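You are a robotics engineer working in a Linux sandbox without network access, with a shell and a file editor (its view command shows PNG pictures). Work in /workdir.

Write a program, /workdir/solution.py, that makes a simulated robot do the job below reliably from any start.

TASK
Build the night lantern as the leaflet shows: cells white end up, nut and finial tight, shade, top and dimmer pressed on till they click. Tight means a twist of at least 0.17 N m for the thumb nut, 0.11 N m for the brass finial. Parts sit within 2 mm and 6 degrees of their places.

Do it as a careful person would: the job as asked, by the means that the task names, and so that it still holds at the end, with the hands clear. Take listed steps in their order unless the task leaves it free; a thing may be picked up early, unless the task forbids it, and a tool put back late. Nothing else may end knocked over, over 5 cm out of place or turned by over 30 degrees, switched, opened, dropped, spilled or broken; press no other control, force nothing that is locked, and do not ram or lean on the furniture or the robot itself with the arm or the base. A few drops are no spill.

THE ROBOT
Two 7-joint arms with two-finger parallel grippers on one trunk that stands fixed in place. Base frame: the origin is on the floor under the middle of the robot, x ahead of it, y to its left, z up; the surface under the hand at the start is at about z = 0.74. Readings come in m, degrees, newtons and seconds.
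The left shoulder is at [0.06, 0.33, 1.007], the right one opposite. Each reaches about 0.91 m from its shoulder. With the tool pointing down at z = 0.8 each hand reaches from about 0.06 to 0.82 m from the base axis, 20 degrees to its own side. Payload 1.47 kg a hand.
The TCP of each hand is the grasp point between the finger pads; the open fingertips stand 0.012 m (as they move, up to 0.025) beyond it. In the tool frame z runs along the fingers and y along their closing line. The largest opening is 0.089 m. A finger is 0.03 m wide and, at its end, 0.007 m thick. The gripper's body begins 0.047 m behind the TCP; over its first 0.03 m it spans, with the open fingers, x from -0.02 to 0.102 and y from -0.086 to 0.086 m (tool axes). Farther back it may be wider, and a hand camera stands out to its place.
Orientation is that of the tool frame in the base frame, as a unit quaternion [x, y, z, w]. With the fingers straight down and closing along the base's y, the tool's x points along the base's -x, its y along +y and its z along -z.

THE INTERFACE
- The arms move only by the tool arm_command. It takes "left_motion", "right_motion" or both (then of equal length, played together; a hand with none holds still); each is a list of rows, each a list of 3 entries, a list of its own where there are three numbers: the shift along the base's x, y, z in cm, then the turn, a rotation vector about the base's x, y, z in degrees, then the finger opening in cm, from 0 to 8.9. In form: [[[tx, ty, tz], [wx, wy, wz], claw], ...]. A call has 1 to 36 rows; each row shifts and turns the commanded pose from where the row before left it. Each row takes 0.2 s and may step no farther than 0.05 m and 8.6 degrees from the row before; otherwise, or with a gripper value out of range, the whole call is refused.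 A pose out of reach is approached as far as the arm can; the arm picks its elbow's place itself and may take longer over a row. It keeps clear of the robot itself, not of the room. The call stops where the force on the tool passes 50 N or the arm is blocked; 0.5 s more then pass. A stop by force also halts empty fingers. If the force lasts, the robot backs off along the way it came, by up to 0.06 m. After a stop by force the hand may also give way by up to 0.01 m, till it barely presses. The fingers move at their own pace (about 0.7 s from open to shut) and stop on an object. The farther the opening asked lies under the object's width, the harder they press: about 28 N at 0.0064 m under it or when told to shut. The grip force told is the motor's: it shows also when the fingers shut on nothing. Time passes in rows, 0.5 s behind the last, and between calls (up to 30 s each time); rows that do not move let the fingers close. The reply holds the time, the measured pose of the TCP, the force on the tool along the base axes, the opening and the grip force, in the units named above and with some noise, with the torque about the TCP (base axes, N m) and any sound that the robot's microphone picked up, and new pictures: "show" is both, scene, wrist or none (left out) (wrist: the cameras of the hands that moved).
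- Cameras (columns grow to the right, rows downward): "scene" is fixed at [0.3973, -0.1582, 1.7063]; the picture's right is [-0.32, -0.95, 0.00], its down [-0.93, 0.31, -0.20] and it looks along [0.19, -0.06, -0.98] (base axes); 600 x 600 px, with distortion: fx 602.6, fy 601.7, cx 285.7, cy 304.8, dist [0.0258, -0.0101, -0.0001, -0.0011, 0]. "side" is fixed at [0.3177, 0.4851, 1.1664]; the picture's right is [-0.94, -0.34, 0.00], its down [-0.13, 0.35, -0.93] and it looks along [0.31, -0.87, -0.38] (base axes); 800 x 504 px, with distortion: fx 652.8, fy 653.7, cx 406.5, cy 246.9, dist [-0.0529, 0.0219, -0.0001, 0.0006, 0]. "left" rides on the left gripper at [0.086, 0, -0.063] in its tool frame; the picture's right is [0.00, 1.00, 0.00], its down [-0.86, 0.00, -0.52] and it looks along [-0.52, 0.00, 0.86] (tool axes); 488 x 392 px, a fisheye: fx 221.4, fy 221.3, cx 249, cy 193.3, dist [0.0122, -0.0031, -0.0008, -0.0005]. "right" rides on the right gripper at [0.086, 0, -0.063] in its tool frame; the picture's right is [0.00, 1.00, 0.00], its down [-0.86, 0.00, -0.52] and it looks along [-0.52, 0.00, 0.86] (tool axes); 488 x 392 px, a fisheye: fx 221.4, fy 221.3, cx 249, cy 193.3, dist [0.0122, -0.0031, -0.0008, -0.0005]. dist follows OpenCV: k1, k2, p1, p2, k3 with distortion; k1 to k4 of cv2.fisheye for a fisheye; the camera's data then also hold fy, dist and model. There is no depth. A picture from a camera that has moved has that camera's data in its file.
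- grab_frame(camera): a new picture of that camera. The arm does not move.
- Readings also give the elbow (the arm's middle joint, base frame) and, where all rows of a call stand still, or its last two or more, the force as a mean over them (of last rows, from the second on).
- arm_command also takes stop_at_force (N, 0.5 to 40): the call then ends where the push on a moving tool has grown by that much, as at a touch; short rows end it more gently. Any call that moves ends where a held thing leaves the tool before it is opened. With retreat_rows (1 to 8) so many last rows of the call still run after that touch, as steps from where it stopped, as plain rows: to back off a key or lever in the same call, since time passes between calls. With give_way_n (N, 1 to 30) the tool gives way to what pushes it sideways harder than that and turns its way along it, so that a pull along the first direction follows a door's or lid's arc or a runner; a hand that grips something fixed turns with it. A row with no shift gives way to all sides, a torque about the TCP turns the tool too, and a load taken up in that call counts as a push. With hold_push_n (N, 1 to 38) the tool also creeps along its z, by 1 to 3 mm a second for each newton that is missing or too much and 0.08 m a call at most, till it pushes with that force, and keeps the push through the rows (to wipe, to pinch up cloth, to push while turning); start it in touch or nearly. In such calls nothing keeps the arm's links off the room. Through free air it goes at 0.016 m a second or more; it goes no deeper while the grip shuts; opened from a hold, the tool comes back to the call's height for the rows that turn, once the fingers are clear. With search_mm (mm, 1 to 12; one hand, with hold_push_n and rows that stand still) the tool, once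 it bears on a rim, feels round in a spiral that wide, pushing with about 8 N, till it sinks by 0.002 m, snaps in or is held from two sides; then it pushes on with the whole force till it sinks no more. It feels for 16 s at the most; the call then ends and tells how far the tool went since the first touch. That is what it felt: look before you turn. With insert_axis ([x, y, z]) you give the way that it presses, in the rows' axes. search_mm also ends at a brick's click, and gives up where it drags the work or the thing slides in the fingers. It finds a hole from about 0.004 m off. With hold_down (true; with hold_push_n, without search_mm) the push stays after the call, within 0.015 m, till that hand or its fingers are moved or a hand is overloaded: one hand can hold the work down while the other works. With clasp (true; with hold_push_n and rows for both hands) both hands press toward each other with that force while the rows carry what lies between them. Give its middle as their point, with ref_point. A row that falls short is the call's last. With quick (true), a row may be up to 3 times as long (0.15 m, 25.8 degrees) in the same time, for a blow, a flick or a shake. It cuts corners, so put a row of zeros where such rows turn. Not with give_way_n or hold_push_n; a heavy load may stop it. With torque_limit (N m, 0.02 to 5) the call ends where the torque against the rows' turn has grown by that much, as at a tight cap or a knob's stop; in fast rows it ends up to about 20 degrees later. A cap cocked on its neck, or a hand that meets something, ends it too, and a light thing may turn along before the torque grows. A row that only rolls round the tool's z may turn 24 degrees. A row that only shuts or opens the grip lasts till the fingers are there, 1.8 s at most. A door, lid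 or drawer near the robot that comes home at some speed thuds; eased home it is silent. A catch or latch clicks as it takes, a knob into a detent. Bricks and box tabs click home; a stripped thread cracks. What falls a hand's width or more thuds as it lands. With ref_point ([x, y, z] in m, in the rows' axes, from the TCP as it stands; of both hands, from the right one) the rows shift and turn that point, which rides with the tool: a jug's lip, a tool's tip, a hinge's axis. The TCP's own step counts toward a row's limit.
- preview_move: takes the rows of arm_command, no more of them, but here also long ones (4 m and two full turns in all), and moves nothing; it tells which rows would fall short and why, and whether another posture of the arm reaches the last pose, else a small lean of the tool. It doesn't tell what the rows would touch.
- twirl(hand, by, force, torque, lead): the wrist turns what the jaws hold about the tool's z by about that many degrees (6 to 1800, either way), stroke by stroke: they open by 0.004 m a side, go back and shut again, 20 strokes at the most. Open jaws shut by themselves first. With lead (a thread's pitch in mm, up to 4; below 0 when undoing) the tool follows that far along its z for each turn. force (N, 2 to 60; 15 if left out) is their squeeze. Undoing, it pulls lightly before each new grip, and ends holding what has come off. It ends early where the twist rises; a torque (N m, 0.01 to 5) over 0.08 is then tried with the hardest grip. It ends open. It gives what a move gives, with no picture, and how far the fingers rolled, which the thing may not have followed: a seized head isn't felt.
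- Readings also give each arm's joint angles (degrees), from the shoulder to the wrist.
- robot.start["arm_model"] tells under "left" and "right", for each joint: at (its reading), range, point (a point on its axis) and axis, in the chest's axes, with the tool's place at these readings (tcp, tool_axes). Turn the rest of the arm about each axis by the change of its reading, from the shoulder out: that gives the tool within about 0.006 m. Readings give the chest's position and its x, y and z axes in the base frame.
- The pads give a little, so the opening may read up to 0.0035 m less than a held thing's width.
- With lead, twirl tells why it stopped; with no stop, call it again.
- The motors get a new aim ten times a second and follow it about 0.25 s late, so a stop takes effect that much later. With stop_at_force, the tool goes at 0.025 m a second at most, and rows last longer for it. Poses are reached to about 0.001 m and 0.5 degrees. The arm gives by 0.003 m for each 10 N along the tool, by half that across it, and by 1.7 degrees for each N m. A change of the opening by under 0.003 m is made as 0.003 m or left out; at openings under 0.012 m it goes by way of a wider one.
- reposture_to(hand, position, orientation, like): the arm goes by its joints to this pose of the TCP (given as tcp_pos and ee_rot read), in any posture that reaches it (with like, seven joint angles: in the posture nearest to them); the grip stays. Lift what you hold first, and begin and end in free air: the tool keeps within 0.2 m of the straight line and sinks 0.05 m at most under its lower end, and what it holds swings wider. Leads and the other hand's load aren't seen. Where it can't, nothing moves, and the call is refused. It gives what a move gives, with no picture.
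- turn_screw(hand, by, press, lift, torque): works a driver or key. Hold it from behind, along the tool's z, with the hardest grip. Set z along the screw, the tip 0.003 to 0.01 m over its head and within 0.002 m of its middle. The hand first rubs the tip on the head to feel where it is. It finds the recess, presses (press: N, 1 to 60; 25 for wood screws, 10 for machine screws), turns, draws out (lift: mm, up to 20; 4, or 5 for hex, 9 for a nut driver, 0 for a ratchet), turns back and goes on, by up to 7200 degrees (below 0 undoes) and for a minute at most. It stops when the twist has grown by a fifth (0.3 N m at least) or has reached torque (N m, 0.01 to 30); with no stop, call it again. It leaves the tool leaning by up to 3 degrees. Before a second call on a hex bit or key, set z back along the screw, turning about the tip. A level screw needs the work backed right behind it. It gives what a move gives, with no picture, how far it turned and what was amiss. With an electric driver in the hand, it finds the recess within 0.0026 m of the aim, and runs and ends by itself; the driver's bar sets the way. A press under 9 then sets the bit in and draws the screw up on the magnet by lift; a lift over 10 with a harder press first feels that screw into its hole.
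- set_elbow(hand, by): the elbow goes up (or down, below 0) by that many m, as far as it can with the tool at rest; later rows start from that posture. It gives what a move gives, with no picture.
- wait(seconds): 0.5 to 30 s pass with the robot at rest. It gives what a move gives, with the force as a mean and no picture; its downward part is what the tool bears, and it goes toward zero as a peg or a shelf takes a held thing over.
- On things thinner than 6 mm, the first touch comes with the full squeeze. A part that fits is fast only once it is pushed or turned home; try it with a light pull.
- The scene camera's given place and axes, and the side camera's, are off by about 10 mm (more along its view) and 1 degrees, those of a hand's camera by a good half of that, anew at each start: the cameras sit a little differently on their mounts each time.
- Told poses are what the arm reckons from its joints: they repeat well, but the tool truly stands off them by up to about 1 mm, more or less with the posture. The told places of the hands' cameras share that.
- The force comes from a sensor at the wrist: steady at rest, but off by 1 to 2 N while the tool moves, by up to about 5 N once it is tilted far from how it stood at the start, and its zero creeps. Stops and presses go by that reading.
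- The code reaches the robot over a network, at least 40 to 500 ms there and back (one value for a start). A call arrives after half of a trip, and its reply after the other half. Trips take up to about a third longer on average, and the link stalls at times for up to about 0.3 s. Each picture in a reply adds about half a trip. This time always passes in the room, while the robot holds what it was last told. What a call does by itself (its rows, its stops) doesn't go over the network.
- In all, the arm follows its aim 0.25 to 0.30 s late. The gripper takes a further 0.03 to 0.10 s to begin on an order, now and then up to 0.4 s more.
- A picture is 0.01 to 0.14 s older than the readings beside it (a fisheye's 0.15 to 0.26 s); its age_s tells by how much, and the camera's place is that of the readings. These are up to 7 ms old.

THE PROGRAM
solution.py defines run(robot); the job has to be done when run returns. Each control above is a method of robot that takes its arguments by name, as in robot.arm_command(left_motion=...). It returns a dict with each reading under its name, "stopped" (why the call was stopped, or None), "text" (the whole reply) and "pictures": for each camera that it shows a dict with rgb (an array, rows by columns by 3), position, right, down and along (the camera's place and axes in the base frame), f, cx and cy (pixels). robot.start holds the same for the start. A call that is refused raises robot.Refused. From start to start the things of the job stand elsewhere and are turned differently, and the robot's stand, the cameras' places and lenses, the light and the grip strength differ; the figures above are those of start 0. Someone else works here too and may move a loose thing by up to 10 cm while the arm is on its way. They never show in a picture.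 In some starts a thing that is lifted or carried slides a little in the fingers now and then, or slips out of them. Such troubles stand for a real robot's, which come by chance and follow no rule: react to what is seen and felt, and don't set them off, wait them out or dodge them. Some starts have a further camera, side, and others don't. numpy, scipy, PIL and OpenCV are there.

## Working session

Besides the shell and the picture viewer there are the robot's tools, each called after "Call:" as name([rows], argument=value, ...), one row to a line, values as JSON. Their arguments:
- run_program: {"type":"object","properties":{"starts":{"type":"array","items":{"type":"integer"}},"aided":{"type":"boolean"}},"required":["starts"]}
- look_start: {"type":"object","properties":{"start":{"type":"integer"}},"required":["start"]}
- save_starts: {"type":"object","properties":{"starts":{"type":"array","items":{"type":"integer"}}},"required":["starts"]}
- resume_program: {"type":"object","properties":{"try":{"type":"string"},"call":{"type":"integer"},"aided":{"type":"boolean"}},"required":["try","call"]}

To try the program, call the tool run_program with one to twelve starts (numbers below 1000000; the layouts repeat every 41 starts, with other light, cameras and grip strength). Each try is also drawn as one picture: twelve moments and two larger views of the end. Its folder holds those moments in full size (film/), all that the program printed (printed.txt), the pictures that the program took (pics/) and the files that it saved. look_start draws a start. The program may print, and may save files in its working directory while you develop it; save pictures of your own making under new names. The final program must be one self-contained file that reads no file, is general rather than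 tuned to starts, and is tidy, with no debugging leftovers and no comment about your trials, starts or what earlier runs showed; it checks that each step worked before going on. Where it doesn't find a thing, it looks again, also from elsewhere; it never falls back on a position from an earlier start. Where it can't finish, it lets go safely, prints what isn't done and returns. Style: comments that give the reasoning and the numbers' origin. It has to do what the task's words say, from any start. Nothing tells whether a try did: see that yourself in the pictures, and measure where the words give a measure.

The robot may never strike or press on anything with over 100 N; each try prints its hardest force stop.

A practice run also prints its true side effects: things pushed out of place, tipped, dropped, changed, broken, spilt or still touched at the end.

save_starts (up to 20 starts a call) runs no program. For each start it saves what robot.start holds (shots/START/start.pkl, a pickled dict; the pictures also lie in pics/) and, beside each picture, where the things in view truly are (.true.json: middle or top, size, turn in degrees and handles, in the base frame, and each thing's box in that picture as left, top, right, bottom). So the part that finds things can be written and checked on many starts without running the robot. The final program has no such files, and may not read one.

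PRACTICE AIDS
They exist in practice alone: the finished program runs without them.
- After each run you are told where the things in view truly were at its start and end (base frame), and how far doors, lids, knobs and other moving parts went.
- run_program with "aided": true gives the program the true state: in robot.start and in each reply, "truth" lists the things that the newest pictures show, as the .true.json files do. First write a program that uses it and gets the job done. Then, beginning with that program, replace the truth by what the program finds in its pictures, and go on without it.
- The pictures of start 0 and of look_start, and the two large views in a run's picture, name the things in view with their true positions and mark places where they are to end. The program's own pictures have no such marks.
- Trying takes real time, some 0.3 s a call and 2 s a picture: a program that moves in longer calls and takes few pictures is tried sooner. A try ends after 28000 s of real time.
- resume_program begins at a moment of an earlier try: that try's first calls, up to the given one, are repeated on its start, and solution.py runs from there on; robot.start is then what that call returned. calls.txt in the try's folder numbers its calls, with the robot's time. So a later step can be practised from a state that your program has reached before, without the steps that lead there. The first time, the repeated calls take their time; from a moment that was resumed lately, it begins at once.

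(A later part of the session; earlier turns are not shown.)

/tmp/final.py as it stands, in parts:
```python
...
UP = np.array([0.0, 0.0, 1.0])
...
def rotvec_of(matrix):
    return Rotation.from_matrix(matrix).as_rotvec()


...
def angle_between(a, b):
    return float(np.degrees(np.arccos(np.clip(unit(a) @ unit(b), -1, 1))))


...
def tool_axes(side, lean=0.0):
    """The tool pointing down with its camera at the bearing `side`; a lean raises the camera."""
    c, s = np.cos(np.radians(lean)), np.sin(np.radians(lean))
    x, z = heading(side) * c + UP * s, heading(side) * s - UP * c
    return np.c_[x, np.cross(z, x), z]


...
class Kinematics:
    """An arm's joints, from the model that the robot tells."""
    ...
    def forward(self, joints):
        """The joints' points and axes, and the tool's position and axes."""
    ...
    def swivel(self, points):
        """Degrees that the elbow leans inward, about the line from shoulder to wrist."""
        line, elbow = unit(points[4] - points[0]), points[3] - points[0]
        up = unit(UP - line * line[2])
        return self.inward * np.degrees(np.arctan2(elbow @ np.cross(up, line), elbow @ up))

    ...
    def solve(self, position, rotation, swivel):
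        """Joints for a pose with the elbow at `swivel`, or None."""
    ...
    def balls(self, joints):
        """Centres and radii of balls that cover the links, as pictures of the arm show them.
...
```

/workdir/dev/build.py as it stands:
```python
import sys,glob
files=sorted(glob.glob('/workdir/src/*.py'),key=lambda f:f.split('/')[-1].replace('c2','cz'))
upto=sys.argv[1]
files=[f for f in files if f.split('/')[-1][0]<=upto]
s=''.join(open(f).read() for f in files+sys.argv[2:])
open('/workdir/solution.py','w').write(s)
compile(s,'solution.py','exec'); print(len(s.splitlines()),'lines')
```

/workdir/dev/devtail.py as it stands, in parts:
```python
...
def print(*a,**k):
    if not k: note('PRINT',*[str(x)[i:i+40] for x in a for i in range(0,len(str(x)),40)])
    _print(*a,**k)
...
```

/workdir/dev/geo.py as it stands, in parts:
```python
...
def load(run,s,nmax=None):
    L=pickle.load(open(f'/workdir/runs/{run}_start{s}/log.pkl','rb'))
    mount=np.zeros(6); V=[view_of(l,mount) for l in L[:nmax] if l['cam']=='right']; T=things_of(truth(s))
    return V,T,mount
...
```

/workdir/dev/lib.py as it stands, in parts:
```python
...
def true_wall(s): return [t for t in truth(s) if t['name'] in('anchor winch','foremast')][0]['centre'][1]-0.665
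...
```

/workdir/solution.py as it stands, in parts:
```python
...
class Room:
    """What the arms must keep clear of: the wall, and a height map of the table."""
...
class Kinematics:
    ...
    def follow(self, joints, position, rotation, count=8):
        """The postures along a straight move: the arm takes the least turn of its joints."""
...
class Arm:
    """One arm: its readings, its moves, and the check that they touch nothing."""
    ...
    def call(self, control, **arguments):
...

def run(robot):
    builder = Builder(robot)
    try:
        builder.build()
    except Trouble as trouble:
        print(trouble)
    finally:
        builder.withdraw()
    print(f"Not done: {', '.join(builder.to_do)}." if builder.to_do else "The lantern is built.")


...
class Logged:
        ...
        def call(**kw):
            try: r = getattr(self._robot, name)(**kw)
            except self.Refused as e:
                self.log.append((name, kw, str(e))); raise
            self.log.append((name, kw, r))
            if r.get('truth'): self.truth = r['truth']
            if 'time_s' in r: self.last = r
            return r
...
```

```bash
cd /workdir; export OMP_NUM_THREADS=1; cat > /tmp/t16.py <<'E'
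import sys; sys.path.insert(0,'/workdir/dev')
from lib import *
import glob
for run in sorted(glob.glob('/workdir/runs/03[34]_start*')):
    st,log=pickle.load(open(run+'/log.pkl','rb')); K=Kinematics(st,'right'); tags=pickle.load(open(run+'/tags.pkl','rb'))
    mounts=[(n,t.split()[1]) for t,n in tags if t.startswith('MOUNT')]; out={}
    for i,(n,kw,r) in enumerate(log):
        if isinstance(r,str): continue
        cur=([m for k,m in mounts if k<=i] or ['-'])[-1]
        q=np.array(r['right_joint angles']); sw=K.swivel(K.forward(q)[0]); out[cur]=min(out.get(cur,99),round(sw))
    print(run[-12:],out)
st,log=pickle.load(open('/workdir/runs/034_start249/log.pkl','rb')); K=Kinematics(st,'right')
for i in range(354,436):
    n,kw,r=log[i]; q=np.array(r['right_joint angles'])
    print(i+1,len(kw.get('right_motion',[])),round(K.swivel(K.forward(q)[0])),q[6],end=' | ')
E
python3 /tmp/t16.py
```

```text
033_start207 {'-': 30, 'cell': 49, 'barrel': 48, 'dimmer': 49, 'collar': 30, 'plate': 49, 'nut': 36, 'filter': 46, 'shade': 49, 'top': 49, 'finial': 36}
033_start209 {'-': 10, 'cell': 40, 'barrel': 49, 'dimmer': 49, 'collar': 47, 'plate': 47, 'nut': 24, 'filter': 44, 'shade': 42, 'top': 46, 'finial': 21}
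033_start212 {'-': 32, 'cell': 44, 'barrel': 48, 'dimmer': 38, 'collar': 49, 'plate': 49, 'nut': 16, 'filter': 40, 'shade': 45, 'top': 45, 'finial': 12}
033_start214 {'-': 37, 'cell': 46, 'barrel': 49, 'dimmer': 48, 'collar': 50, 'plate': 50, 'nut': 21, 'filter': 34, 'shade': 46, 'top': 9, 'finial': 9}
033_start217 {'-': 43, 'cell': 46, 'barrel': 48, 'dimmer': 48, 'collar': 46, 'plate': 46, 'nut': 16, 'filter': 29, 'shade': 39, 'top': 44, 'finial': 11}
033_start224 {'-': 39, 'cell': 33, 'barrel': 49, 'dimmer': 11, 'collar': 10, 'plate': 11, 'nut': 22, 'filter': 41, 'shade': 48, 'top': 41, 'finial': 18}
033_start229 {'-': 47, 'cell': 49, 'barrel': 46, 'dimmer': 49, 'collar': 49, 'plate': 46, 'nut': 34, 'filter': 46, 'shade': 48, 'top': 44, 'finial': 33}
034_start246 {'-': 40, 'cell': 46, 'barrel': 46, 'dimmer': 51, 'collar': 13, 'plate': 26, 'nut': 24, 'filter': 43, 'shade': 46, 'top': 47, 'finial': 19}
034_start249 {'-': 47, 'cell': 44, 'barrel': 46, 'dimmer': 46, 'collar': 43, 'plate': 48, 'nut': 12, 'filter': 37, 'shade': 45, 'top': 45, 'finial': -10}
034_start254 {'-': 19, 'cell': 42, 'barrel': 43, 'dimmer': 43, 'collar': 45, 'plate': 45, 'nut': 7, 'filter': 32, 'shade': 44, 'top': 44, 'finial': 1}
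034_start256 {'-': 32, 'cell': 48, 'barrel': 49, 'dimmer': 50, 'collar': 50, 'plate': 47, 'nut': 25, 'filter': 44, 'shade': 47, 'top': 47, 'finial': 21}
034_start259 {'-': 48, 'cell': 49, 'barrel': 46, 'dimmer': 49, 'collar': 48, 'plate': 48, 'nut': 31, 'filter': 48, 'shade': 44, 'top': 48, 'finial': 29}
034_start261 {'-': 39, 'cell': 36, 'barrel': 44, 'dimmer': 45, 'collar': 46, 'plate': 46, 'nut': 15, 'filter': 38, 'shade': 47, 'top': 44, 'finial': 10}
034_start266 {'-': 24, 'cell': 38, 'barrel': 40, 'dimmer': 8, 'collar': 40, 'plate': 41, 'nut': 0, 'filter': 6, 'shade': 43, 'top': 45, 'finial': 1}
355 0 45 -104.1 | 356 0 45 -104.1 | 357 0 45 -104.1 | 358 1 45 -104.1 | 359 1 45 -104.5 | 360 11 45 -104.6 | 361 3 45 -104.6 | 362 8 72 49.3 | 363 3 71 49.0 | 364 3 71 49.1 | 365 3 71 49.2 | 366 21 35 -98.6 | 367 1 35 -98.5 | 368 11 34 -98.6 | 369 3 34 -98.6 | 370 8 66 51.3 | 371 3 67 50.7 | 372 3 67 50.8 | 373 3 67 50.8 | 374 21 26 -93.0 | 375 1 26 -93.2 | 376 11 26 -93.3 | 377 3 26 -93.3 | 378 8 61 52.4 | 379 3 61 52.3 | 380 3 61 52.3 | 381 21 19 -87.8 | 382 1 19 -87.7 | 383 11 19 -87.9 | 384 3 19 -88.0 | 385 8 57 54.4 | 386 3 57 54.4 | 387 3 57 54.5 | 388 3 57 54.5 | 389 21 13 -83.1 | 390 1 13 -83.1 | 391 11 13 -83.4 | 392 3 13 -83.4 | 393 8 54 56.1 | 394 3 54 56.1 | 395 3 53 56.1 | 396 3 54 56.2 | 397 21 8 -79.4 | 398 1 9 -80.2 | 399 11 10 -81.0 | 400 3 10 -81.1 | 401 8 52 57.5 | 402 3 52 57.1 | 403 3 52 57.1 | 404 3 52 57.2 | 405 21 7 -78.6 | 406 1 7 -78.5 | 407 11 7 -79.2 | 408 3 8 -79.6 | 409 8 49 57.6 | 410 3 49 57.6 | 411 3 49 57.6 | 412 3 49 57.7 | 413 21 3 -74.9 | 414 1 6 -77.7 | 415 11 6 -78.1 | 416 3 7 -78.2 | 417 8 49 58.4 | 418 3 49 58.4 | 419 3 49 58.4 | 420 3 49 58.5 | 421 21 5 -76.4 | 422 1 6 -77.6 | 423 11 7 -78.1 | 424 3 7 -78.3 | 425 8 48 58.6 | 426 3 49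 58.6 | 427 3 48 58.7 | 428 3 48 58.7 | 429 21 4 -76.6 | 430 3 4 -75.9 | 431 3 3 -75.2 | 432 1 -10 -65.3 | 433 0 -10 -65.3 | 434 0 -10 -65.3 | 435 0 -10 -65.2 | Traceback (most recent call last):
  File "/tmp/t16.py", line 14, in <module>
    n,kw,r=log[i]; q=np.array(r['right_joint angles'])
                              ~^^^^^^^^^^^^^^^^^^^^^^
TypeError: string indices must be integers, not 'str'
```

```bash
cd /workdir; export OMP_NUM_THREADS=1; cat > /tmp/t17.py <<'E'
import sys; sys.path.insert(0,'/workdir/dev')
from lib import *
import glob
rows=[]
for run in sorted(glob.glob('/workdir/runs/03[0234]_start*')):
    try: st,log=pickle.load(open(run+'/log.pkl','rb'))
    except Exception: continue
    K=Kinematics(st,'right'); last=st
    for i,(n,kw,r) in enumerate(log):
        if n=='reposture_to' and kw['hand']=='right':
            a=np.array(last['right_joint angles']); b=np.array(kw['like']); way=np.linspace(a,b,21); F=[K.forward(q) for q in way]
            P=np.array([f[2] for f in F]); chord=np.linspace(P[0],P[-1],40)
            dev=KDTree(chord).query(P)[0].max(); sink=min(P[0,2],P[-1,2])-P[:,2].min(); tilt=max(angle_between(f[3][:,2],-UP) for f in F)
            rows.append((run[-12:],i+1,isinstance(r,str),round(dev*1000),round(sink*1000),round(tilt),round(a[1]),round(b[1]),round(np.linalg.norm(P[0]-P[-1])*1000),round(np.abs(a-b).max()),last['right_grasp_force']>5, r[:40] if isinstance(r,str) else ''))
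        if not isinstance(r,str) and 'time_s' in r: last=r
for r in rows:
    if r[2] or r[6]>-3: print(r)
ok=np.array([r[3:6] for r in rows if not r[2]]); print(len(ok),ok.max(0))
E
python3 /tmp/t17.py
```

```text
('/030_start55', 170, True, 6, 0, 25, -70, -65, 96, 61, True, 'it found no way there; nothing moved')
('032_start105', 443, True, 2, 0, 25, -47, -75, 79, 28, False, 'it found no way there; nothing moved')
('032_start105', 491, True, 3, 0, 25, -47, -63, 78, 22, False, 'it found no way there; nothing moved')
('032_start105', 561, True, 2, 0, 25, -47, -75, 78, 28, False, 'it found no way there; nothing moved')
('/032_start85', 269, True, 1, 0, 25, -48, -62, 30, 40, False, 'it found no way there; nothing moved')
('/032_start85', 270, True, 2, 0, 25, -48, -50, 26, 32, False, 'it found no way there; nothing moved')
('/032_start85', 271, True, 1, 0, 25, -48, -51, 27, 26, False, 'it found no way there; nothing moved')
('/032_start85', 562, True, 3, 0, 25, -47, -52, 68, 34, False, 'it found no way there; nothing moved')
('/032_start85', 563, True, 6, 0, 25, -47, -62, 51, 46, False, 'it found no way there; nothing moved')
('/032_start85', 564, True, 1, 0, 25, -47, -51, 50, 7, False, 'it found no way there; nothing moved')
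('/032_start85', 592, True, 12, 0, 59, -52, -51, 99, 62, False, 'it found no way there; nothing moved')
('/032_start86', 231, True, 74, 0, 64, -45, -55, 71, 81, True, 'it found no way there; nothing moved')
('/032_start86', 235, True, 153, 0, 85, -46, -50, 63, 210, True, 'it found no way there; nothing moved')
('/032_start86', 249, True, 8, 0, 25, -50, -74, 108, 44, False, 'it found no way there; nothing moved')
('/032_start86', 250, True, 10, 0, 25, -50, -52, 129, 109, False, 'it found no way there; nothing moved')
('/032_start86', 251, True, 8, 0, 25, -50, -50, 97, 30, False, 'it found no way there; nothing moved')
('/032_start91', 145, True, 3, 0, 25, -50, -63, 49, 15, False, 'it found no way there; nothing moved')
('/032_start91', 174, True, 1, 0, 25, -48, -75, 35, 26, False, 'it found no way there; nothing moved')
('/032_start91', 362, True, 1, 0, 35, -45, -53, 52, 19, True, 'it found no way there; nothing moved')
('/032_start91', 381, True, 2, 1, 25, -46, -64, 45, 18, False, 'it found no way there; nothing moved')
('/032_start91', 545, True, 36, 0, 25, -50, -52, 164, 71, False, 'it found no way there; nothing moved')
('/032_start91', 547, True, 3, 0, 25, -50, -50, 54, 25, False, 'it found no way there; nothing moved')
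('/032_start91', 603, True, 29, 0, 25, -50, -51, 108, 98, False, 'it found no way there; nothing moved')
('/032_start91', 627, True, 36, 3, 25, -50, -51, 120, 104, False, 'it found no way there; nothing moved')
('/032_start92', 535, True, 27, 0, 35, -74, -50, 310, 120, True, 'it found no way there; nothing moved')
('/032_start92', 568, True, 18, 0, 25, -54, -52, 260, 205, False, 'it found no way there; nothing moved')
('/032_start92', 569, True, 16, 0, 25, -54, -51, 249, 182, False, 'it found no way there; nothing moved')
('/032_start92', 588, True, 61, 0, 59, -47, -75, 101, 161, True, 'it found no way there; nothing moved')
('/032_start92', 593, True, 56, 6, 59, -45, -50, 53, 270, True, 'it found no way there; nothing moved')
('/032_start92', 598, True, 27, 24, 59, -45, -49, 57, 180, True, 'it found no way there; nothing moved')
('/032_start92', 616, True, 4, 0, 25, -50, -53, 114, 19, False, 'it found no way there; nothing moved')
('/032_start92', 617, True, 3, 0, 25, -50, -50, 111, 11, False, 'it found no way there; nothing moved')
('/032_start92', 635, True, 64, 3, 59, -48, -50, 81, 277, True, 'it found no way there; nothing moved')
('/032_start92', 738, True, 25, 0, 58, -22, -77, 59, 298, True, 'it found no way there; nothing moved')
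('/032_start92', 783, True, 1, 0, 25, -47, -51, 55, 37, False, 'it found no way there; nothing moved')
('/032_start92', 813, True, 53, 0, 25, -50, -51, 201, 82, False, 'it found no way there; nothing moved')
('/032_start92', 852, True, 44, 0, 25, -46, -51, 203, 68, False, 'it found no way there; nothing moved')
('/032_start92', 854, True, 5, 0, 25, -48, -62, 70, 17, False, 'it found no way there; nothing moved')
('/032_start94', 263, True, 1, 0, 25, -46, -52, 77, 9, False, 'it found no way there; nothing moved')
('/032_start94', 264, True, 14, 2, 25, -46, -74, 55, 73, False, 'it found no way there; nothing moved')
('/032_start94', 265, True, 1, 0, 25, -46, -52, 64, 9, False, 'it found no way there; nothing moved')
('/032_start94', 266, True, 6, 2, 25, -46, -50, 48, 80, False, 'it found no way there; nothing moved')
('/032_start94', 293, True, 2, 0, 25, -47, -62, 46, 16, False, 'it found no way there; nothing moved')
('/032_start94', 294, True, 8, 2, 25, -47, -52, 26, 62, False, 'it found no way there; nothing moved')
('/032_start94', 295, True, 1, 0, 25, -47, -50, 54, 23, False, 'it found no way there; nothing moved')
('/032_start94', 323, True, 23, 0, 59, -76, -62, 52, 75, False, 'it found no way there; nothing moved')
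('/032_start94', 324, True, 14, 0, 59, -76, -52, 44, 66, False, 'it found no way there; nothing moved')
('/032_start94', 325, True, 16, 0, 59, -76, -50, 54, 84, False, 'it found no way there; nothing moved')
('/032_start94', 441, True, 3, 0, 25, -48, -62, 59, 38, False, 'it found no way there; nothing moved')
('/032_start94', 442, True, 3, 2, 25, -48, -52, 58, 116, False, 'it found no way there; nothing moved')
('/032_start94', 443, True, 4, 0, 25, -48, -50, 50, 29, False, 'it found no way there; nothing moved')
('/032_start94', 472, True, 4, 0, 25, -49, -62, 57, 42, False, 'it found no way there; nothing moved')
('/032_start94', 473, True, 3, 0, 25, -49, -51, 42, 33, False, 'it found no way there; nothing moved')
('/032_start94', 507, True, 41, 11, 25, -41, -75, 139, 119, False, 'it found no way there; nothing moved')
('/032_start94', 632, True, 3, 0, 25, -48, -62, 55, 19, False, 'it found no way there; nothing moved')
('/032_start94', 633, True, 2, 0, 25, -48, -50, 43, 7, False, 'it found no way there; nothing moved')
('034_start249', 436, True, 39, 36, 10, 9, -45, 47, 54, True, 'it found no way there; nothing moved')
('034_start249', 437, True, 31, 30, 10, 9, -45, 44, 54, True, 'it found no way there; nothing moved')
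('034_start249', 438, True, 30, 29, 10, 9, -45, 52, 54, True, 'it found no way there; nothing moved')
('034_start249', 439, True, 39, 35, 10, 9, -45, 44, 54, True, 'it found no way there; nothing moved')
('034_start249', 440, True, 31, 29, 10, 9, -45, 41, 54, True, 'it found no way there; nothing moved')
('034_start249', 441, True, 29, 28, 9, 9, -45, 48, 54, True, 'it found no way there; nothing moved')
('034_start249', 442, True, 51, 45, 12, 9, -46, 85, 55, True, 'it found no way there; nothing moved')
('034_start249', 443, True, 41, 40, 11, 9, -45, 57, 54, True, 'it found no way there; nothing moved')
('034_start249', 444, True, 44, 34, 10, 9, -44, 62, 59, True, 'it found no way there; nothing moved')
('034_start249', 445, True, 28, 27, 9, 9, -45, 43, 54, True, 'it found no way there; nothing moved')
('034_start249', 446, True, 51, 43, 11, 9, -46, 85, 55, True, 'it found no way there; nothing moved')
('034_start249', 447, True, 42, 39, 11, 9, -45, 54, 54, True, 'it found no way there; nothing moved')
('034_start249', 448, True, 22, 0, 7, 9, -46, 137, 155, True, 'it found no way there; nothing moved')
('034_start249', 449, True, 39, 38, 10, 9, -45, 58, 54, True, 'it found no way there; nothing moved')
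('034_start249', 450, True, 28, 18, 7, 9, -44, 41, 53, True, 'it found no way there; nothing moved')
('034_start249', 451, True, 51, 41, 11, 9, -45, 85, 54, True, 'it found no way there; nothing moved')
('034_start249', 452, True, 44, 36, 10, 9, -45, 51, 54, True, 'it found no way there; nothing moved')
('034_start249', 453, True, 17, 0, 8, 9, -48, 142, 146, True, 'it found no way there; nothing moved')
('034_start249', 454, True, 40, 35, 10, 9, -45, 53, 54, True, 'it found no way there; nothing moved')
('034_start249', 455, True, 37, 24, 9, 9, -44, 76, 66, True, 'it found no way there; nothing moved')
('034_start249', 456, True, 20, 7, 11, 9, -48, 156, 103, True, 'it found no way there; nothing moved')
('034_start249', 457, True, 54, 44, 12, 9, -46, 88, 55, True, 'it found no way there; nothing moved')
('034_start249', 458, True, 17, 0, 7, 9, -47, 143, 148, True, 'it found no way there; nothing moved')
('034_start249', 459, True, 34, 28, 9, 9, -44, 30, 53, True, 'it found no way there; nothing moved')
('034_start249', 460, True, 22, 0, 6, 9, -45, 85, 172, True, 'it found no way there; nothing moved')
('034_start249', 461, True, 33, 8, 7, 9, -42, 41, 51, True, 'it found no way there; nothing moved')
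('034_start249', 462, True, 20, 5, 11, 9, -47, 159, 105, True, 'it found no way there; nothing moved')
('034_start249', 463, True, 37, 29, 9, 9, -44, 30, 53, True, 'it found no way there; nothing moved')
('034_start249', 464, True, 17, 0, 7, 9, -47, 144, 150, True, 'it found no way there; nothing moved')
('034_start249', 465, True, 38, 36, 11, 9, -46, 61, 55, True, 'it found no way there; nothing moved')
('034_start249', 466, True, 17, 0, 4, 9, -48, 118, 191, True, 'it found no way there; nothing moved')
('034_start249', 467, True, 22, 4, 10, 9, -47, 162, 107, True, 'it found no way there; nothing moved')
('034_start249', 468, True, 38, 27, 9, 9, -44, 29, 53, True, 'it found no way there; nothing moved')
('034_start249', 469, True, 16, 0, 6, 9, -47, 150, 152, True, 'it found no way there; nothing moved')
('034_start249', 470, True, 39, 36, 11, 9, -45, 58, 54, True, 'it found no way there; nothing moved')
('034_start249', 471, False, 16, 0, 4, 9, -48, 125, 193, True, '')
('034_start249', 623, False, 23, 9, 7, 6, -42, 63, 48, False, '')
4148 [174  42  66]
```

```bash
cd /workdir; export OMP_NUM_THREADS=1; cat > /tmp/t18.py <<'E'
import sys; sys.path.insert(0,'/workdir/dev')
from lib import *
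import glob
for run in sorted(glob.glob('/workdir/runs/03[034]_start*')):
    try: st,log=pickle.load(open(run+'/log.pkl','rb'))
    except Exception: continue
    s=int(run.split('start')[-1]); wall=true_wall(s%41)
    K=Kinematics(st,'right'); tags=pickle.load(open(run+'/tags.pkl','rb'))
    mounts=[(n,t.split()[1]) for t,n in tags if t.startswith('MOUNT')]; out=[]
    for i,(n,kw,r) in enumerate(log):
        if isinstance(r,str): continue
        cur=([m for k,m in mounts if k<=i] or ['-'])[-1]
        q=np.array(r['right_joint angles']); c,rad=K.balls(q); y=c[:,1]-rad
        out.append((round((y.min()-wall)*1000),int(y.argmin()),cur,i+1,n[:3],round(K.swivel(K.forward(q)[0]))))
    print(run[-12:],round(wall,3),min(out),min(o for o in out if o[2] in('nut','finial')))
E
python3 /tmp/t18.py
```

```text
030_start111 -0.5 (22, 23, 'plate', 507, 'rep', 60) (22, 31, 'nut', 664, 'arm', 59)
/030_start41 -0.55 (24, 23, 'shade', 302, 'rep', 50) (117, 31, 'finial', 341, 'rep', 45)
/030_start42 -0.5 (21, 23, '-', 1, 'rep', 29) (110, 0, 'finial', 454, 'arm', 48)
/030_start47 -0.55 (27, 23, 'finial', 421, 'arm', 0) (27, 23, 'finial', 421, 'arm', 0)
/030_start55 -0.5 (44, 23, 'finial', 420, 'rep', 50) (44, 23, 'finial', 420, 'rep', 50)
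/030_start58 -0.55 (24, 31, 'top', 332, 'arm', 44) (89, 23, 'finial', 373, 'rep', 51)
/030_start62 -0.5 (32, 23, 'finial', 349, 'rep', 50) (32, 23, 'finial', 349, 'rep', 50)
/030_start66 -0.55 (34, 23, 'shade', 308, 'arm', 49) (91, 23, 'finial', 343, 'rep', 49)
033_start207 -0.55 (32, 23, 'top', 354, 'rep', 52) (46, 23, 'finial', 374, 'rep', 51)
033_start209 -0.6 (41, 23, 'dimmer', 126, 'rep', 51) (87, 35, 'nut', 199, 'arm', 46)
033_start212 -0.55 (22, 31, 'dimmer', 104, 'arm', 45) (85, 35, 'finial', 372, 'rep', 47)
033_start214 -0.55 (53, 31, 'shade', 269, 'arm', 48) (122, 23, 'finial', 329, 'rep', 52)
033_start217 -0.55 (51, 23, 'dimmer', 103, 'rep', 51) (133, 23, 'finial', 358, 'arm', 46)
033_start224 -0.5 (39, 35, 'top', 320, 'rep', 45) (110, 0, 'finial', 342, 'arm', 47)
033_start229 -0.5 (41, 23, 'shade', 297, 'rep', 50) (57, 23, 'finial', 336, 'rep', 48)
034_start246 -0.55 (24, 23, 'shade', 321, 'rep', 50) (79, 23, 'finial', 368, 'rep', 47)
034_start249 -0.5 (-9, 7, 'finial', 433, 'arm', -10) (-9, 7, 'finial', 433, 'arm', -10)
034_start254 -0.55 (25, 23, 'top', 355, 'rep', 61) (105, 7, 'finial', 455, 'arm', 2)
034_start256 -0.5 (37, 23, 'top', 321, 'rep', 50) (110, 0, 'finial', 336, 'arm', 50)
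034_start259 -0.5 (26, 31, 'dimmer', 104, 'arm', 52) (110, 0, 'finial', 338, 'arm', 50)
034_start261 -0.55 (40, 23, 'nut', 190, 'rep', 50) (40, 23, 'nut', 190, 'rep', 50)
034_start266 -0.5 (15, 23, '-', 1, 'rep', 24) (21, 7, 'finial', 396, 'arm', 1)
```

```bash
cd /workdir; export OMP_NUM_THREADS=1; cat > /tmp/t19.py <<'E'
import sys; sys.path.insert(0,'/workdir/dev')
from lib import *
for s in (249,266):
    st,log=pickle.load(open(f'/workdir/runs/034_start{s}/log.pkl','rb')); K=Kinematics(st,'right'); wall=true_wall(s%41)
    def clear(q):
        c,rad=K.balls(q); return round(((c[:,1]-rad).min()-wall)*1000)
    last=st
    for i,(n,kw,r) in enumerate(log):
        if isinstance(r,str): continue
        if i>len(log)-36 or (s==249 and 427<i<434):
            a=np.array(last['right_joint angles']); q=np.array(r['right_joint angles']); _,_,p,ax=K.forward(q); f=K.follow(a,p,ax,count=12)[-1]
            print(s,i+1,n[:3],len(kw.get('right_motion',[])),'swivel',round(K.swivel(K.forward(q)[0])),'pred',round(K.swivel(K.forward(f)[0])),'clear',clear(q),q[6],r['right_gripper_width'],r['right_tcp_pos'][2])
        last=r
E
python3 /tmp/t19.py; cat > dev/x10.py <<'E'


def run(robot):
    room=Room(); arm=Arm(robot,'right',room); K=arm.model
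    def show(t,r=None): print(t,round(K.swivel(K.forward(arm.joints)[0]),1),arm.joints,arm.position*1000,arm.force,r and (r['time_s'],r['right_elbow'],r['stopped'],r['text'][-160:]))
    show('start'); arm.asked=arm.opening
    for by in (-0.01,-0.02,-0.03,0.05,-0.06):
        try: r=arm.call('set_elbow',hand='right',by=by); show(by,r)
        except NoWay as e: print(e)
    r=arm.rows(); show('still',r)
E
python3 dev/build.py i dev/x10.py; sed -i 's/^def run(robot):/def note(*a): pass\nnp.set_printoptions(precision=1,suppress=True)\ndef run(robot):/' solution.py
```

```text
249 429 arm 21 swivel 4 pred 5 clear 52 -76.6 0.0248 0.9351
249 430 arm 3 swivel 4 pred 4 clear 49 -75.9 0.0248 0.9368
249 431 arm 3 swivel 3 pred 3 clear 45 -75.2 0.0248 0.9387
249 432 arm 1 swivel -10 pred -9 clear -8 -65.3 0.0248 0.9742
249 433 arm 0 swivel -10 pred -10 clear -9 -65.3 0.0248 0.9744
249 434 arm 0 swivel -10 pred -10 clear -9 -65.3 0.0248 0.9744
249 590 arm 14 swivel 5 pred 76 clear 53 -151.5 0.0325 0.9209
249 591 arm 1 swivel 5 pred 5 clear 53 -151.3 0.0325 0.9208
249 592 arm 1 swivel 5 pred 5 clear 53 -151.2 0.0248 0.921
249 593 arm 14 swivel 68 pred 4 clear 110 125.3 0.0248 0.9206
249 594 arm 5 swivel 68 pred 68 clear 110 125.1 0.0248 0.9206
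249 595 arm 1 swivel 68 pred 68 clear 110 125.1 0.0328 0.9194
249 596 arm 1 swivel 68 pred 68 clear 110 125.1 0.0328 0.9207
249 597 arm 14 swivel 4 pred 75 clear 53 -151.7 0.0328 0.9207
249 598 arm 1 swivel 5 pred 5 clear 53 -151.6 0.0328 0.9208
249 599 arm 1 swivel 4 pred 4 clear 53 -151.6 0.0248 0.9207
249 600 arm 14 swivel 68 pred 4 clear 110 125.2 0.0248 0.9208
249 601 arm 5 swivel 68 pred 68 clear 110 125.1 0.0248 0.9208
249 602 arm 1 swivel 68 pred 68 clear 110 125.1 0.0328 0.9203
249 603 arm 1 swivel 68 pred 68 clear 110 125.1 0.0328 0.9189
249 604 arm 14 swivel 5 pred 76 clear 54 -151.3 0.0328 0.9184
249 605 arm 1 swivel 4 pred 4 clear 52 -150.9 0.0328 0.9198
249 606 arm 1 swivel 4 pred 4 clear 53 -151.4 0.0248 0.9198
249 607 arm 14 swivel 21 pred 17 clear 86 -69.7 0.0248 0.9197
249 608 arm 1 swivel 21 pred 21 clear 86 -69.7 0.0328 0.9198
249 609 arm 1 swivel 21 pred 21 clear 86 -69.8 0.0328 0.9188
249 610 arm 4 swivel 6 pred 5 clear 58 -147.5 0.0328 0.9189
249 611 arm 1 swivel 4 pred 4 clear 51 -146.0 0.0328 0.9188
249 612 arm 1 swivel 4 pred 4 clear 51 -146.0 0.0248 0.9188
249 613 arm 2 swivel 4 pred 4 clear 51 -142.3 0.0248 0.9188
249 614 arm 2 swivel 4 pred 4 clear 52 -138.6 0.0248 0.9188
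249 615 arm 2 swivel 5 pred 5 clear 54 -134.7 0.0248 0.9188
249 616 arm 2 swivel 5 pred 5 clear 56 -131.3 0.0248 0.9188
249 617 arm 5 swivel 5 pred 5 clear 56 -131.3 0.0248 0.9188
249 618 arm 1 swivel 5 pred 5 clear 57 -131.1 0.0328 0.9178
249 619 arm 1 swivel -6 pred -7 clear 7 -121.7 0.0328 0.9545
249 620 arm 0 swivel -6 pred -6 clear 6 -121.6 0.0328 0.9539
249 621 arm 0 swivel -6 pred -6 clear 7 -121.6 0.0328 0.9539
249 622 rep 0 swivel -6 pred -6 clear 7 -121.6 0.0328 0.9539
249 623 rep 0 swivel 44 pred -13 clear 110 -159.2 0.0328 1.0065
249 624 rep 0 swivel 45 pred 61 clear 110 -144.5 0.0328 1.0499
266 396 arm 14 swivel 1 pred 56 clear 21 -138.6 0.0328 0.9215
266 397 arm 1 swivel 1 pred 1 clear 21 -138.4 0.0328 0.9217
266 398 arm 1 swivel 1 pred 1 clear 21 -138.4 0.0248 0.9217
266 399 arm 14 swivel 37 pred -2 clear 110 149.1 0.0248 0.9206
266 400 arm 5 swivel 37 pred 37 clear 110 148.8 0.0248 0.9206
266 401 arm 1 swivel 37 pred 37 clear 110 148.8 0.0328 0.9206
266 402 arm 1 swivel 37 pred 37 clear 110 148.8 0.0328 0.9206
266 403 arm 12 swivel 3 pred 58 clear 27 -94.2 0.0328 0.9203
266 404 arm 1 swivel 3 pred 3 clear 27 -94.2 0.0328 0.9205
266 405 arm 1 swivel 2 pred 2 clear 27 -94.6 0.0248 0.9204
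266 406 arm 12 swivel 32 pred -5 clear 110 152.4 0.0248 0.9198
266 407 arm 5 swivel 32 pred 32 clear 110 152.3 0.0248 0.9198
266 408 arm 1 swivel 32 pred 32 clear 110 152.4 0.0328 0.9197
266 409 arm 1 swivel 32 pred 32 clear 110 152.0 0.0328 0.9197
266 410 arm 10 swivel 4 pred 64 clear 34 -50.9 0.0328 0.9193
266 411 arm 1 swivel 4 pred 4 clear 34 -50.7 0.0328 0.9206
266 412 arm 1 swivel 4 pred 4 clear 34 -50.6 0.0248 0.9205
266 413 arm 10 swivel 17 pred 18 clear 92 77.9 0.0248 0.92
266 414 arm 1 swivel 17 pred 16 clear 92 77.8 0.0328 0.92
266 415 arm 1 swivel 16 pred 16 clear 91 77.8 0.0328 0.9188
266 416 arm 6 swivel 3 pred 3 clear 28 -45.7 0.0328 0.9196
266 417 arm 1 swivel 3 pred 3 clear 29 -45.2 0.0328 0.9185
266 418 arm 1 swivel 3 pred 3 clear 29 -45.2 0.0248 0.9186
266 419 arm 2 swivel 3 pred 3 clear 30 -41.8 0.0248 0.9184
266 420 arm 2 swivel 3 pred 3 clear 31 -38.5 0.0248 0.9182
266 421 arm 2 swivel 4 pred 4 clear 33 -34.5 0.0248 0.918
266 422 arm 2 swivel 4 pred 4 clear 34 -30.8 0.0248 0.9181
266 423 arm 2 swivel 4 pred 5 clear 36 -27.0 0.0248 0.918
266 424 arm 2 swivel 5 pred 5 clear 37 -23.2 0.0248 0.918
266 425 arm 1 swivel 5 pred 5 clear 37 -23.1 0.0336 0.9169
266 426 arm 1 swivel 5 pred 5 clear 36 -23.2 0.0336 0.9543
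266 427 arm 0 swivel 5 pred 5 clear 36 -23.2 0.0336 0.9539
266 428 arm 0 swivel 5 pred 5 clear 36 -23.2 0.0336 0.9539
266 429 rep 0 swivel 5 pred 5 clear 36 -23.2 0.0336 0.9539
266 430 rep 0 swivel 52 pred 7 clear 110 -51.1 0.0336 1.0508
1366 lines
```

Call:
resume_program(try="034_start249", call=618)

```text
refused: call: 1 to 589 in that try
```

Call:
resume_program(try="034_start249", call=583)

```text
start 249: the program ran to its end; ended at 1009 s after 6 calls; force stops 0; side effects: lamp shade is still touched; lamp lid is still touched; picture: runs/035_start249/film.png
truly, at the start (base frame, m): lantern foot middle [0.519, -0.308, 0.783], turned 0.0 degrees; green cell middle [0.628, 0.038, 0.765], turned -145.0 degrees; green cell middle [0.402, -0.028, 0.765], turned -63.0 degrees; green cell middle [0.5, -0.154, 0.765], turned 145.0 degrees; battery barrel middle [0.445, 0.09, 0.766], turned -146.0 degrees; brass collar middle [0.658, 0.105, 0.746], turned 175.0 degrees; light plate middle [0.599, -0.126, 0.747], turned -46.0 degrees; amber filter middle [0.726, -0.077, 0.757], turned 164.0 degrees; thumb nut middle [0.382, -0.208, 0.748], turned -80.0 degrees; lantern shade middle [0.711, -0.179, 0.766], turned 120.0 degrees; lantern top middle [0.718, -0.389, 0.753], turned -138.0 degrees; brass finial middle [0.614, -0.348, 0.754], turned 47.0 degrees; dimmer cap middle [0.697, -0.314, 0.747], turned 178.0 degrees; anchor winch middle [0.475, 0.165, 0.747], turned -90.0 degrees; foremast middle [0.575, 0.165, 0.771], turned -90.0 degrees; deck crane middle [0.475, 0.25, 0.755], turned -90.0 degrees
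truly, at the end (base frame, m): lantern foot middle [0.519, -0.308, 0.783], turned -5.0 degrees; green cell middle [0.529, -0.315, 0.781], turned -118.0 degrees; green cell middle [0.521, -0.295, 0.781], turned 172.0 degrees; green cell middle [0.508, -0.313, 0.781], turned -100.0 degrees; battery barrel middle [0.52, -0.308, 0.782], turned -152.0 degrees; brass collar middle [0.52, -0.307, 0.762], turned 141.0 degrees; light plate middle [0.519, -0.308, 0.815], turned -53.0 degrees; amber filter middle [0.52, -0.308, 0.834], turned 165.0 degrees; thumb nut middle [0.519, -0.308, 0.825], turned -49.0 degrees; lantern shade middle [0.519, -0.308, 0.843], turned 122.0 degrees; lantern top middle [0.519, -0.308, 0.876], turned -138.0 degrees; brass finial middle [0.452, 0.148, 0.752], turned 112.0 degrees; dimmer cap middle [0.516, -0.35, 0.764], turned 111.0 degrees; lantern leaflet middle [0.896, -0.219, 0.873], turned -91.0 degrees
start 0.5 [-157.4   -1.3  160.7  125.1   -0.3   53.2 -175.8] [ 517.8 -304.9  911.8] [0.1 1.6 0. ] None
-0.01 0.5 [-157.4   -1.3  160.7  125.1   -0.3   53.2 -175.8] [ 517.8 -304.9  911.8] [-0.2  1.5  0. ] (1004.5, [0.119, -0.3241, 1.2991], None, '3, 53.2, -175.8]\nright_elbow: [0.119, -0.3241, 1.2991]\nchest position: [0.0001, -0.0002, 1.0069]\nchest axes: [[1.0, 0.0, 0.0], [0.0, 1.0, 0.0], [0.0, 0.0, 1.0]]')
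-0.02 0.5 [-157.4   -1.3  160.7  125.1   -0.3   53.2 -175.8] [ 517.8 -304.9  911.8] [0.1 1.5 0. ] (1005.4, [0.119, -0.3241, 1.2991], None, '3, 53.2, -175.8]\nright_elbow: [0.119, -0.3241, 1.2991]\nchest position: [0.0001, -0.0002, 1.0069]\nchest axes: [[1.0, 0.0, 0.0], [0.0, 1.0, 0.0], [0.0, 0.0, 1.0]]')
-0.03 0.5 [-157.4   -1.3  160.7  125.1   -0.3   53.2 -175.8] [ 517.8 -304.9  911.8] [0.  1.8 0.1] (1006.3, [0.119, -0.3241, 1.2991], None, ' out of reach, approached as far as the arm can: row 1\nchest position: [0.0001, -0.0002, 1.0069]\nchest axes: [[1.0, 0.0, 0.0], [0.0, 1.0, 0.0], [0.0, 0.0, 1.0]]')
0.05 0.5 [-157.4   -1.3  160.7  125.1   -0.3   53.2 -175.8] [ 517.8 -304.9  911.8] [ 0.   1.7 -0.3] (1007.2, [0.119, -0.3241, 1.2991], None, ' out of reach, approached as far as the arm can: row 1\nchest position: [0.0001, -0.0002, 1.0069]\nchest axes: [[1.0, 0.0, 0.0], [0.0, 1.0, 0.0], [0.0, 0.0, 1.0]]')
-0.06 0.5 [-157.4   -1.3  160.7  125.1   -0.3   53.2 -175.8] [ 517.8 -304.9  911.8] [ 0.1  1.6 -0.1] (1008.1, [0.119, -0.3241, 1.2991], None, ' out of reach, approached as far as the arm can: row 1\nchest position: [0.0001, -0.0002, 1.0069]\nchest axes: [[1.0, 0.0, 0.0], [0.0, 1.0, 0.0], [0.0, 0.0, 1.0]]')
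still 0.5 [-157.4   -1.3  160.7  125.1   -0.3   53.2 -175.8] [ 517.8 -304.9  911.8] [ 0.1  1.7 -0.3] (1008.9, [0.119, -0.3241, 1.2991], None, "oints allow a turn about the tool's z of: [350.0, 0.0]\nchest position: [0.0001, -0.0002, 1.0069]\nchest axes: [[1.0, 0.0, 0.0], [0.0, 1.0, 0.0], [0.0, 0.0, 1.0]]")
```

```bash
cd /workdir; cat > dev/x10.py <<'E'


def note(*a): pass
np.set_printoptions(precision=1,suppress=True)
def run(robot):
    room=Room(); arm=Arm(robot,'right',room); K=arm.model
    def show(t,r=None): print(t,round(K.swivel(K.forward(arm.joints)[0]),1),arm.joints,arm.position*1000,rotvec_of(arm.axes@axes.T)*57.3,r and (r['time_s'],r['right_elbow'],r['stopped'],'reach' in r['text']))
    for position,sw in ((np.array([0.52,-0.31,0.95]),26),(np.array([0.52,-0.31,0.95]),10),(np.array([0.40,-0.26,0.95]),12),(np.array([0.66,-0.25,0.95]),15)):
        axes=tool_axes(75); q=K.solve(position,axes,sw)
        try: r=arm.call('reposture_to',hand='right',position=position.tolist(),orientation=Rotation.from_matrix(axes).as_quat().tolist(),like=q.tolist()); show('rep',r)
        except NoWay as e: print(e); continue
        for by in (-0.02,-0.03):
            try: r=arm.call('set_elbow',hand='right',by=by); show(by,r)
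            except NoWay as e: print(e)
        r=arm.rows(); show('still',r)
E
python3 dev/build.py i dev/x10.py
```

```text
1371 lines
```

Call:
run_program(starts=[3], aided=true)

```text
start 3: the program ran to its end; ended at 25 s after 16 calls; force stops 0; side effects: none; picture: runs/036_start3/film.png
truly, at the start (base frame, m): lantern foot middle [0.519, -0.308, 0.783], turned 0.0 degrees; green cell middle [0.628, 0.038, 0.765], turned -145.0 degrees; green cell middle [0.402, -0.028, 0.765], turned -63.0 degrees; green cell middle [0.5, -0.154, 0.765], turned 145.0 degrees; battery barrel middle [0.445, 0.09, 0.766], turned -146.0 degrees; brass collar middle [0.658, 0.105, 0.746], turned 175.0 degrees; light plate middle [0.599, -0.126, 0.747], turned -46.0 degrees; amber filter middle [0.726, -0.077, 0.757], turned 164.0 degrees; thumb nut middle [0.382, -0.208, 0.748], turned -80.0 degrees; lantern shade middle [0.711, -0.179, 0.766], turned 120.0 degrees; lantern top middle [0.718, -0.389, 0.753], turned -138.0 degrees; brass finial middle [0.614, -0.348, 0.754], turned 47.0 degrees; dimmer cap middle [0.697, -0.314, 0.747], turned 178.0 degrees; anchor winch middle [0.475, 0.165, 0.747], turned -90.0 degrees; foremast middle [0.575, 0.165, 0.771], turned -90.0 degrees; deck crane middle [0.475, 0.25, 0.755], turned -90.0 degrees
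truly, at the end (base frame, m): lantern foot middle [0.519, -0.308, 0.783], turned 0.0 degrees; green cell middle [0.628, 0.038, 0.765], turned -145.0 degrees; green cell middle [0.402, -0.028, 0.765], turned -63.0 degrees; green cell middle [0.5, -0.154, 0.765], turned 145.0 degrees; battery barrel middle [0.445, 0.09, 0.766], turned -146.0 degrees; brass collar middle [0.658, 0.105, 0.746], turned 175.0 degrees; light plate middle [0.599, -0.126, 0.747], turned -46.0 degrees; amber filter middle [0.726, -0.077, 0.757], turned 164.0 degrees; thumb nut middle [0.382, -0.208, 0.748], turned -80.0 degrees; lantern shade middle [0.711, -0.179, 0.766], turned 120.0 degrees; lantern top middle [0.718, -0.389, 0.753], turned -138.0 degrees; brass finial middle [0.614, -0.348, 0.754], turned 47.0 degrees; dimmer cap middle [0.697, -0.314, 0.747], turned 178.0 degrees; lantern leaflet middle [0.896, -0.219, 0.873], turned -91.0 degrees; anchor winch middle [0.475, 0.165, 0.747], turned -90.0 degrees; foremast middle [0.575, 0.165, 0.771], turned -90.0 degrees
rep 22.5 [-89.4 -20.2  85.2 119.7  22.4  63.9 -89.4] [ 519.7 -309.9  949.9] [-0.2  0.  -0.3] (5.5, [0.111, -0.232, 1.2839], None, False)
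-0.02 32.5 [-91.7 -29.1  84.1 119.   31.3  67.6 -96.1] [ 519.8 -310.2  950.1] [-0.2  0.  -0.3] (6.6, [0.116, -0.1939, 1.2659], None, False)
-0.03 46.9 [ -94.8  -41.8   81.4  117.7   42.9   74.9 -104.9] [ 519.6 -309.7  950.1] [-0.3 -0.   0. ] (7.7, [0.128, -0.1459, 1.2309], None, False)
still 46.8 [ -94.8  -41.7   81.5  117.7   42.8   74.9 -104.8] [ 519.5 -309.5  949.9] [-0.1  0.1  0. ] (8.6, [0.128, -0.1459, 1.2309], None, False)
rep 6.3 [-83.4  -5.7  84.1 120.3   6.5  60.6 -77.3] [ 520.2 -309.5  950. ] [ 0.1  0.2 -0.2] (10.2, [0.1091, -0.301, 1.299], None, False)
-0.02 24.9 [-90.  -22.3  85.  119.5  24.7  64.8 -91.4] [ 519.8 -309.7  950.4] [-0.2  0.   0. ] (11.4, [0.1121, -0.223, 1.2801], None, False)
-0.03 38.5 [ -93.2  -34.4   83.1  118.3   36.4   70.7 -100.1] [ 519.6 -310.3  950.3] [-0.1  0.1 -0.1] (12.6, [0.1212, -0.173, 1.2518], None, False)
still 38.4 [ -93.2  -34.3   83.2  118.3   36.3   70.6 -100.1] [ 519.7 -310.2  950.3] [-0.1  0.1 -0.1] (13.5, [0.1212, -0.173, 1.2518], None, False)
rep 11.7 [-14.1 -24.8  23.5 142.   11.1  61.6 -72.9] [ 400.1 -259.8  949.5] [0.1 0.1 0. ] (15.9, [-0.0122, -0.2899, 1.2929], None, False)
-0.02 26.2 [-37.1 -32.1  43.3 141.1  23.8  65.5 -83.9] [ 399.6 -260.1  950.2] [0.2 0.1 0. ] (17.2, [-0.017, -0.2271, 1.2759], None, False)
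-0.03 39.7 [-51.2 -41.2  53.5 140.   34.2  71.1 -93.1] [ 399.8 -260.4  950.4] [0.1 0.1 0. ] (18.4, [-0.013, -0.1709, 1.248], None, False)
still 39.5 [-51.1 -41.1  53.4 140.   34.2  71.1 -93.1] [ 399.8 -260.4  950.5] [0.3 0.  0. ] (19.3, [-0.013, -0.1718, 1.2481], None, False)
rep 18.4 [-146.8  -31.6  145.4   82.2   18.1   71.9  -78.2] [ 660.3 -249.9  950. ] [-0.1  0.1  0. ] (22.0, [0.2359, -0.251, 1.2341], None, False)
-0.02 31.1 [-135.5  -37.8  127.4   81.7   30.2   75.2  -84.9] [ 660.  -250.1  950.2] [-0.  -0.2  0.1] (23.2, [0.2352, -0.2159, 1.219], None, False)
-0.03 46.3 [-128.2  -47.1  111.4   80.4   43.5   81.4  -91.5] [ 659.9 -249.8  949.8] [-0.1  0.1  0.1] (24.4, [0.239, -0.181, 1.192], None, False)
still 46.3 [-128.3  -47.1  111.5   80.4   43.5   81.4  -91.5] [ 660.  -250.2  949.8] [-0.1  0.1  0.1] (25.3, [0.239, -0.1819, 1.193], None, False)
```

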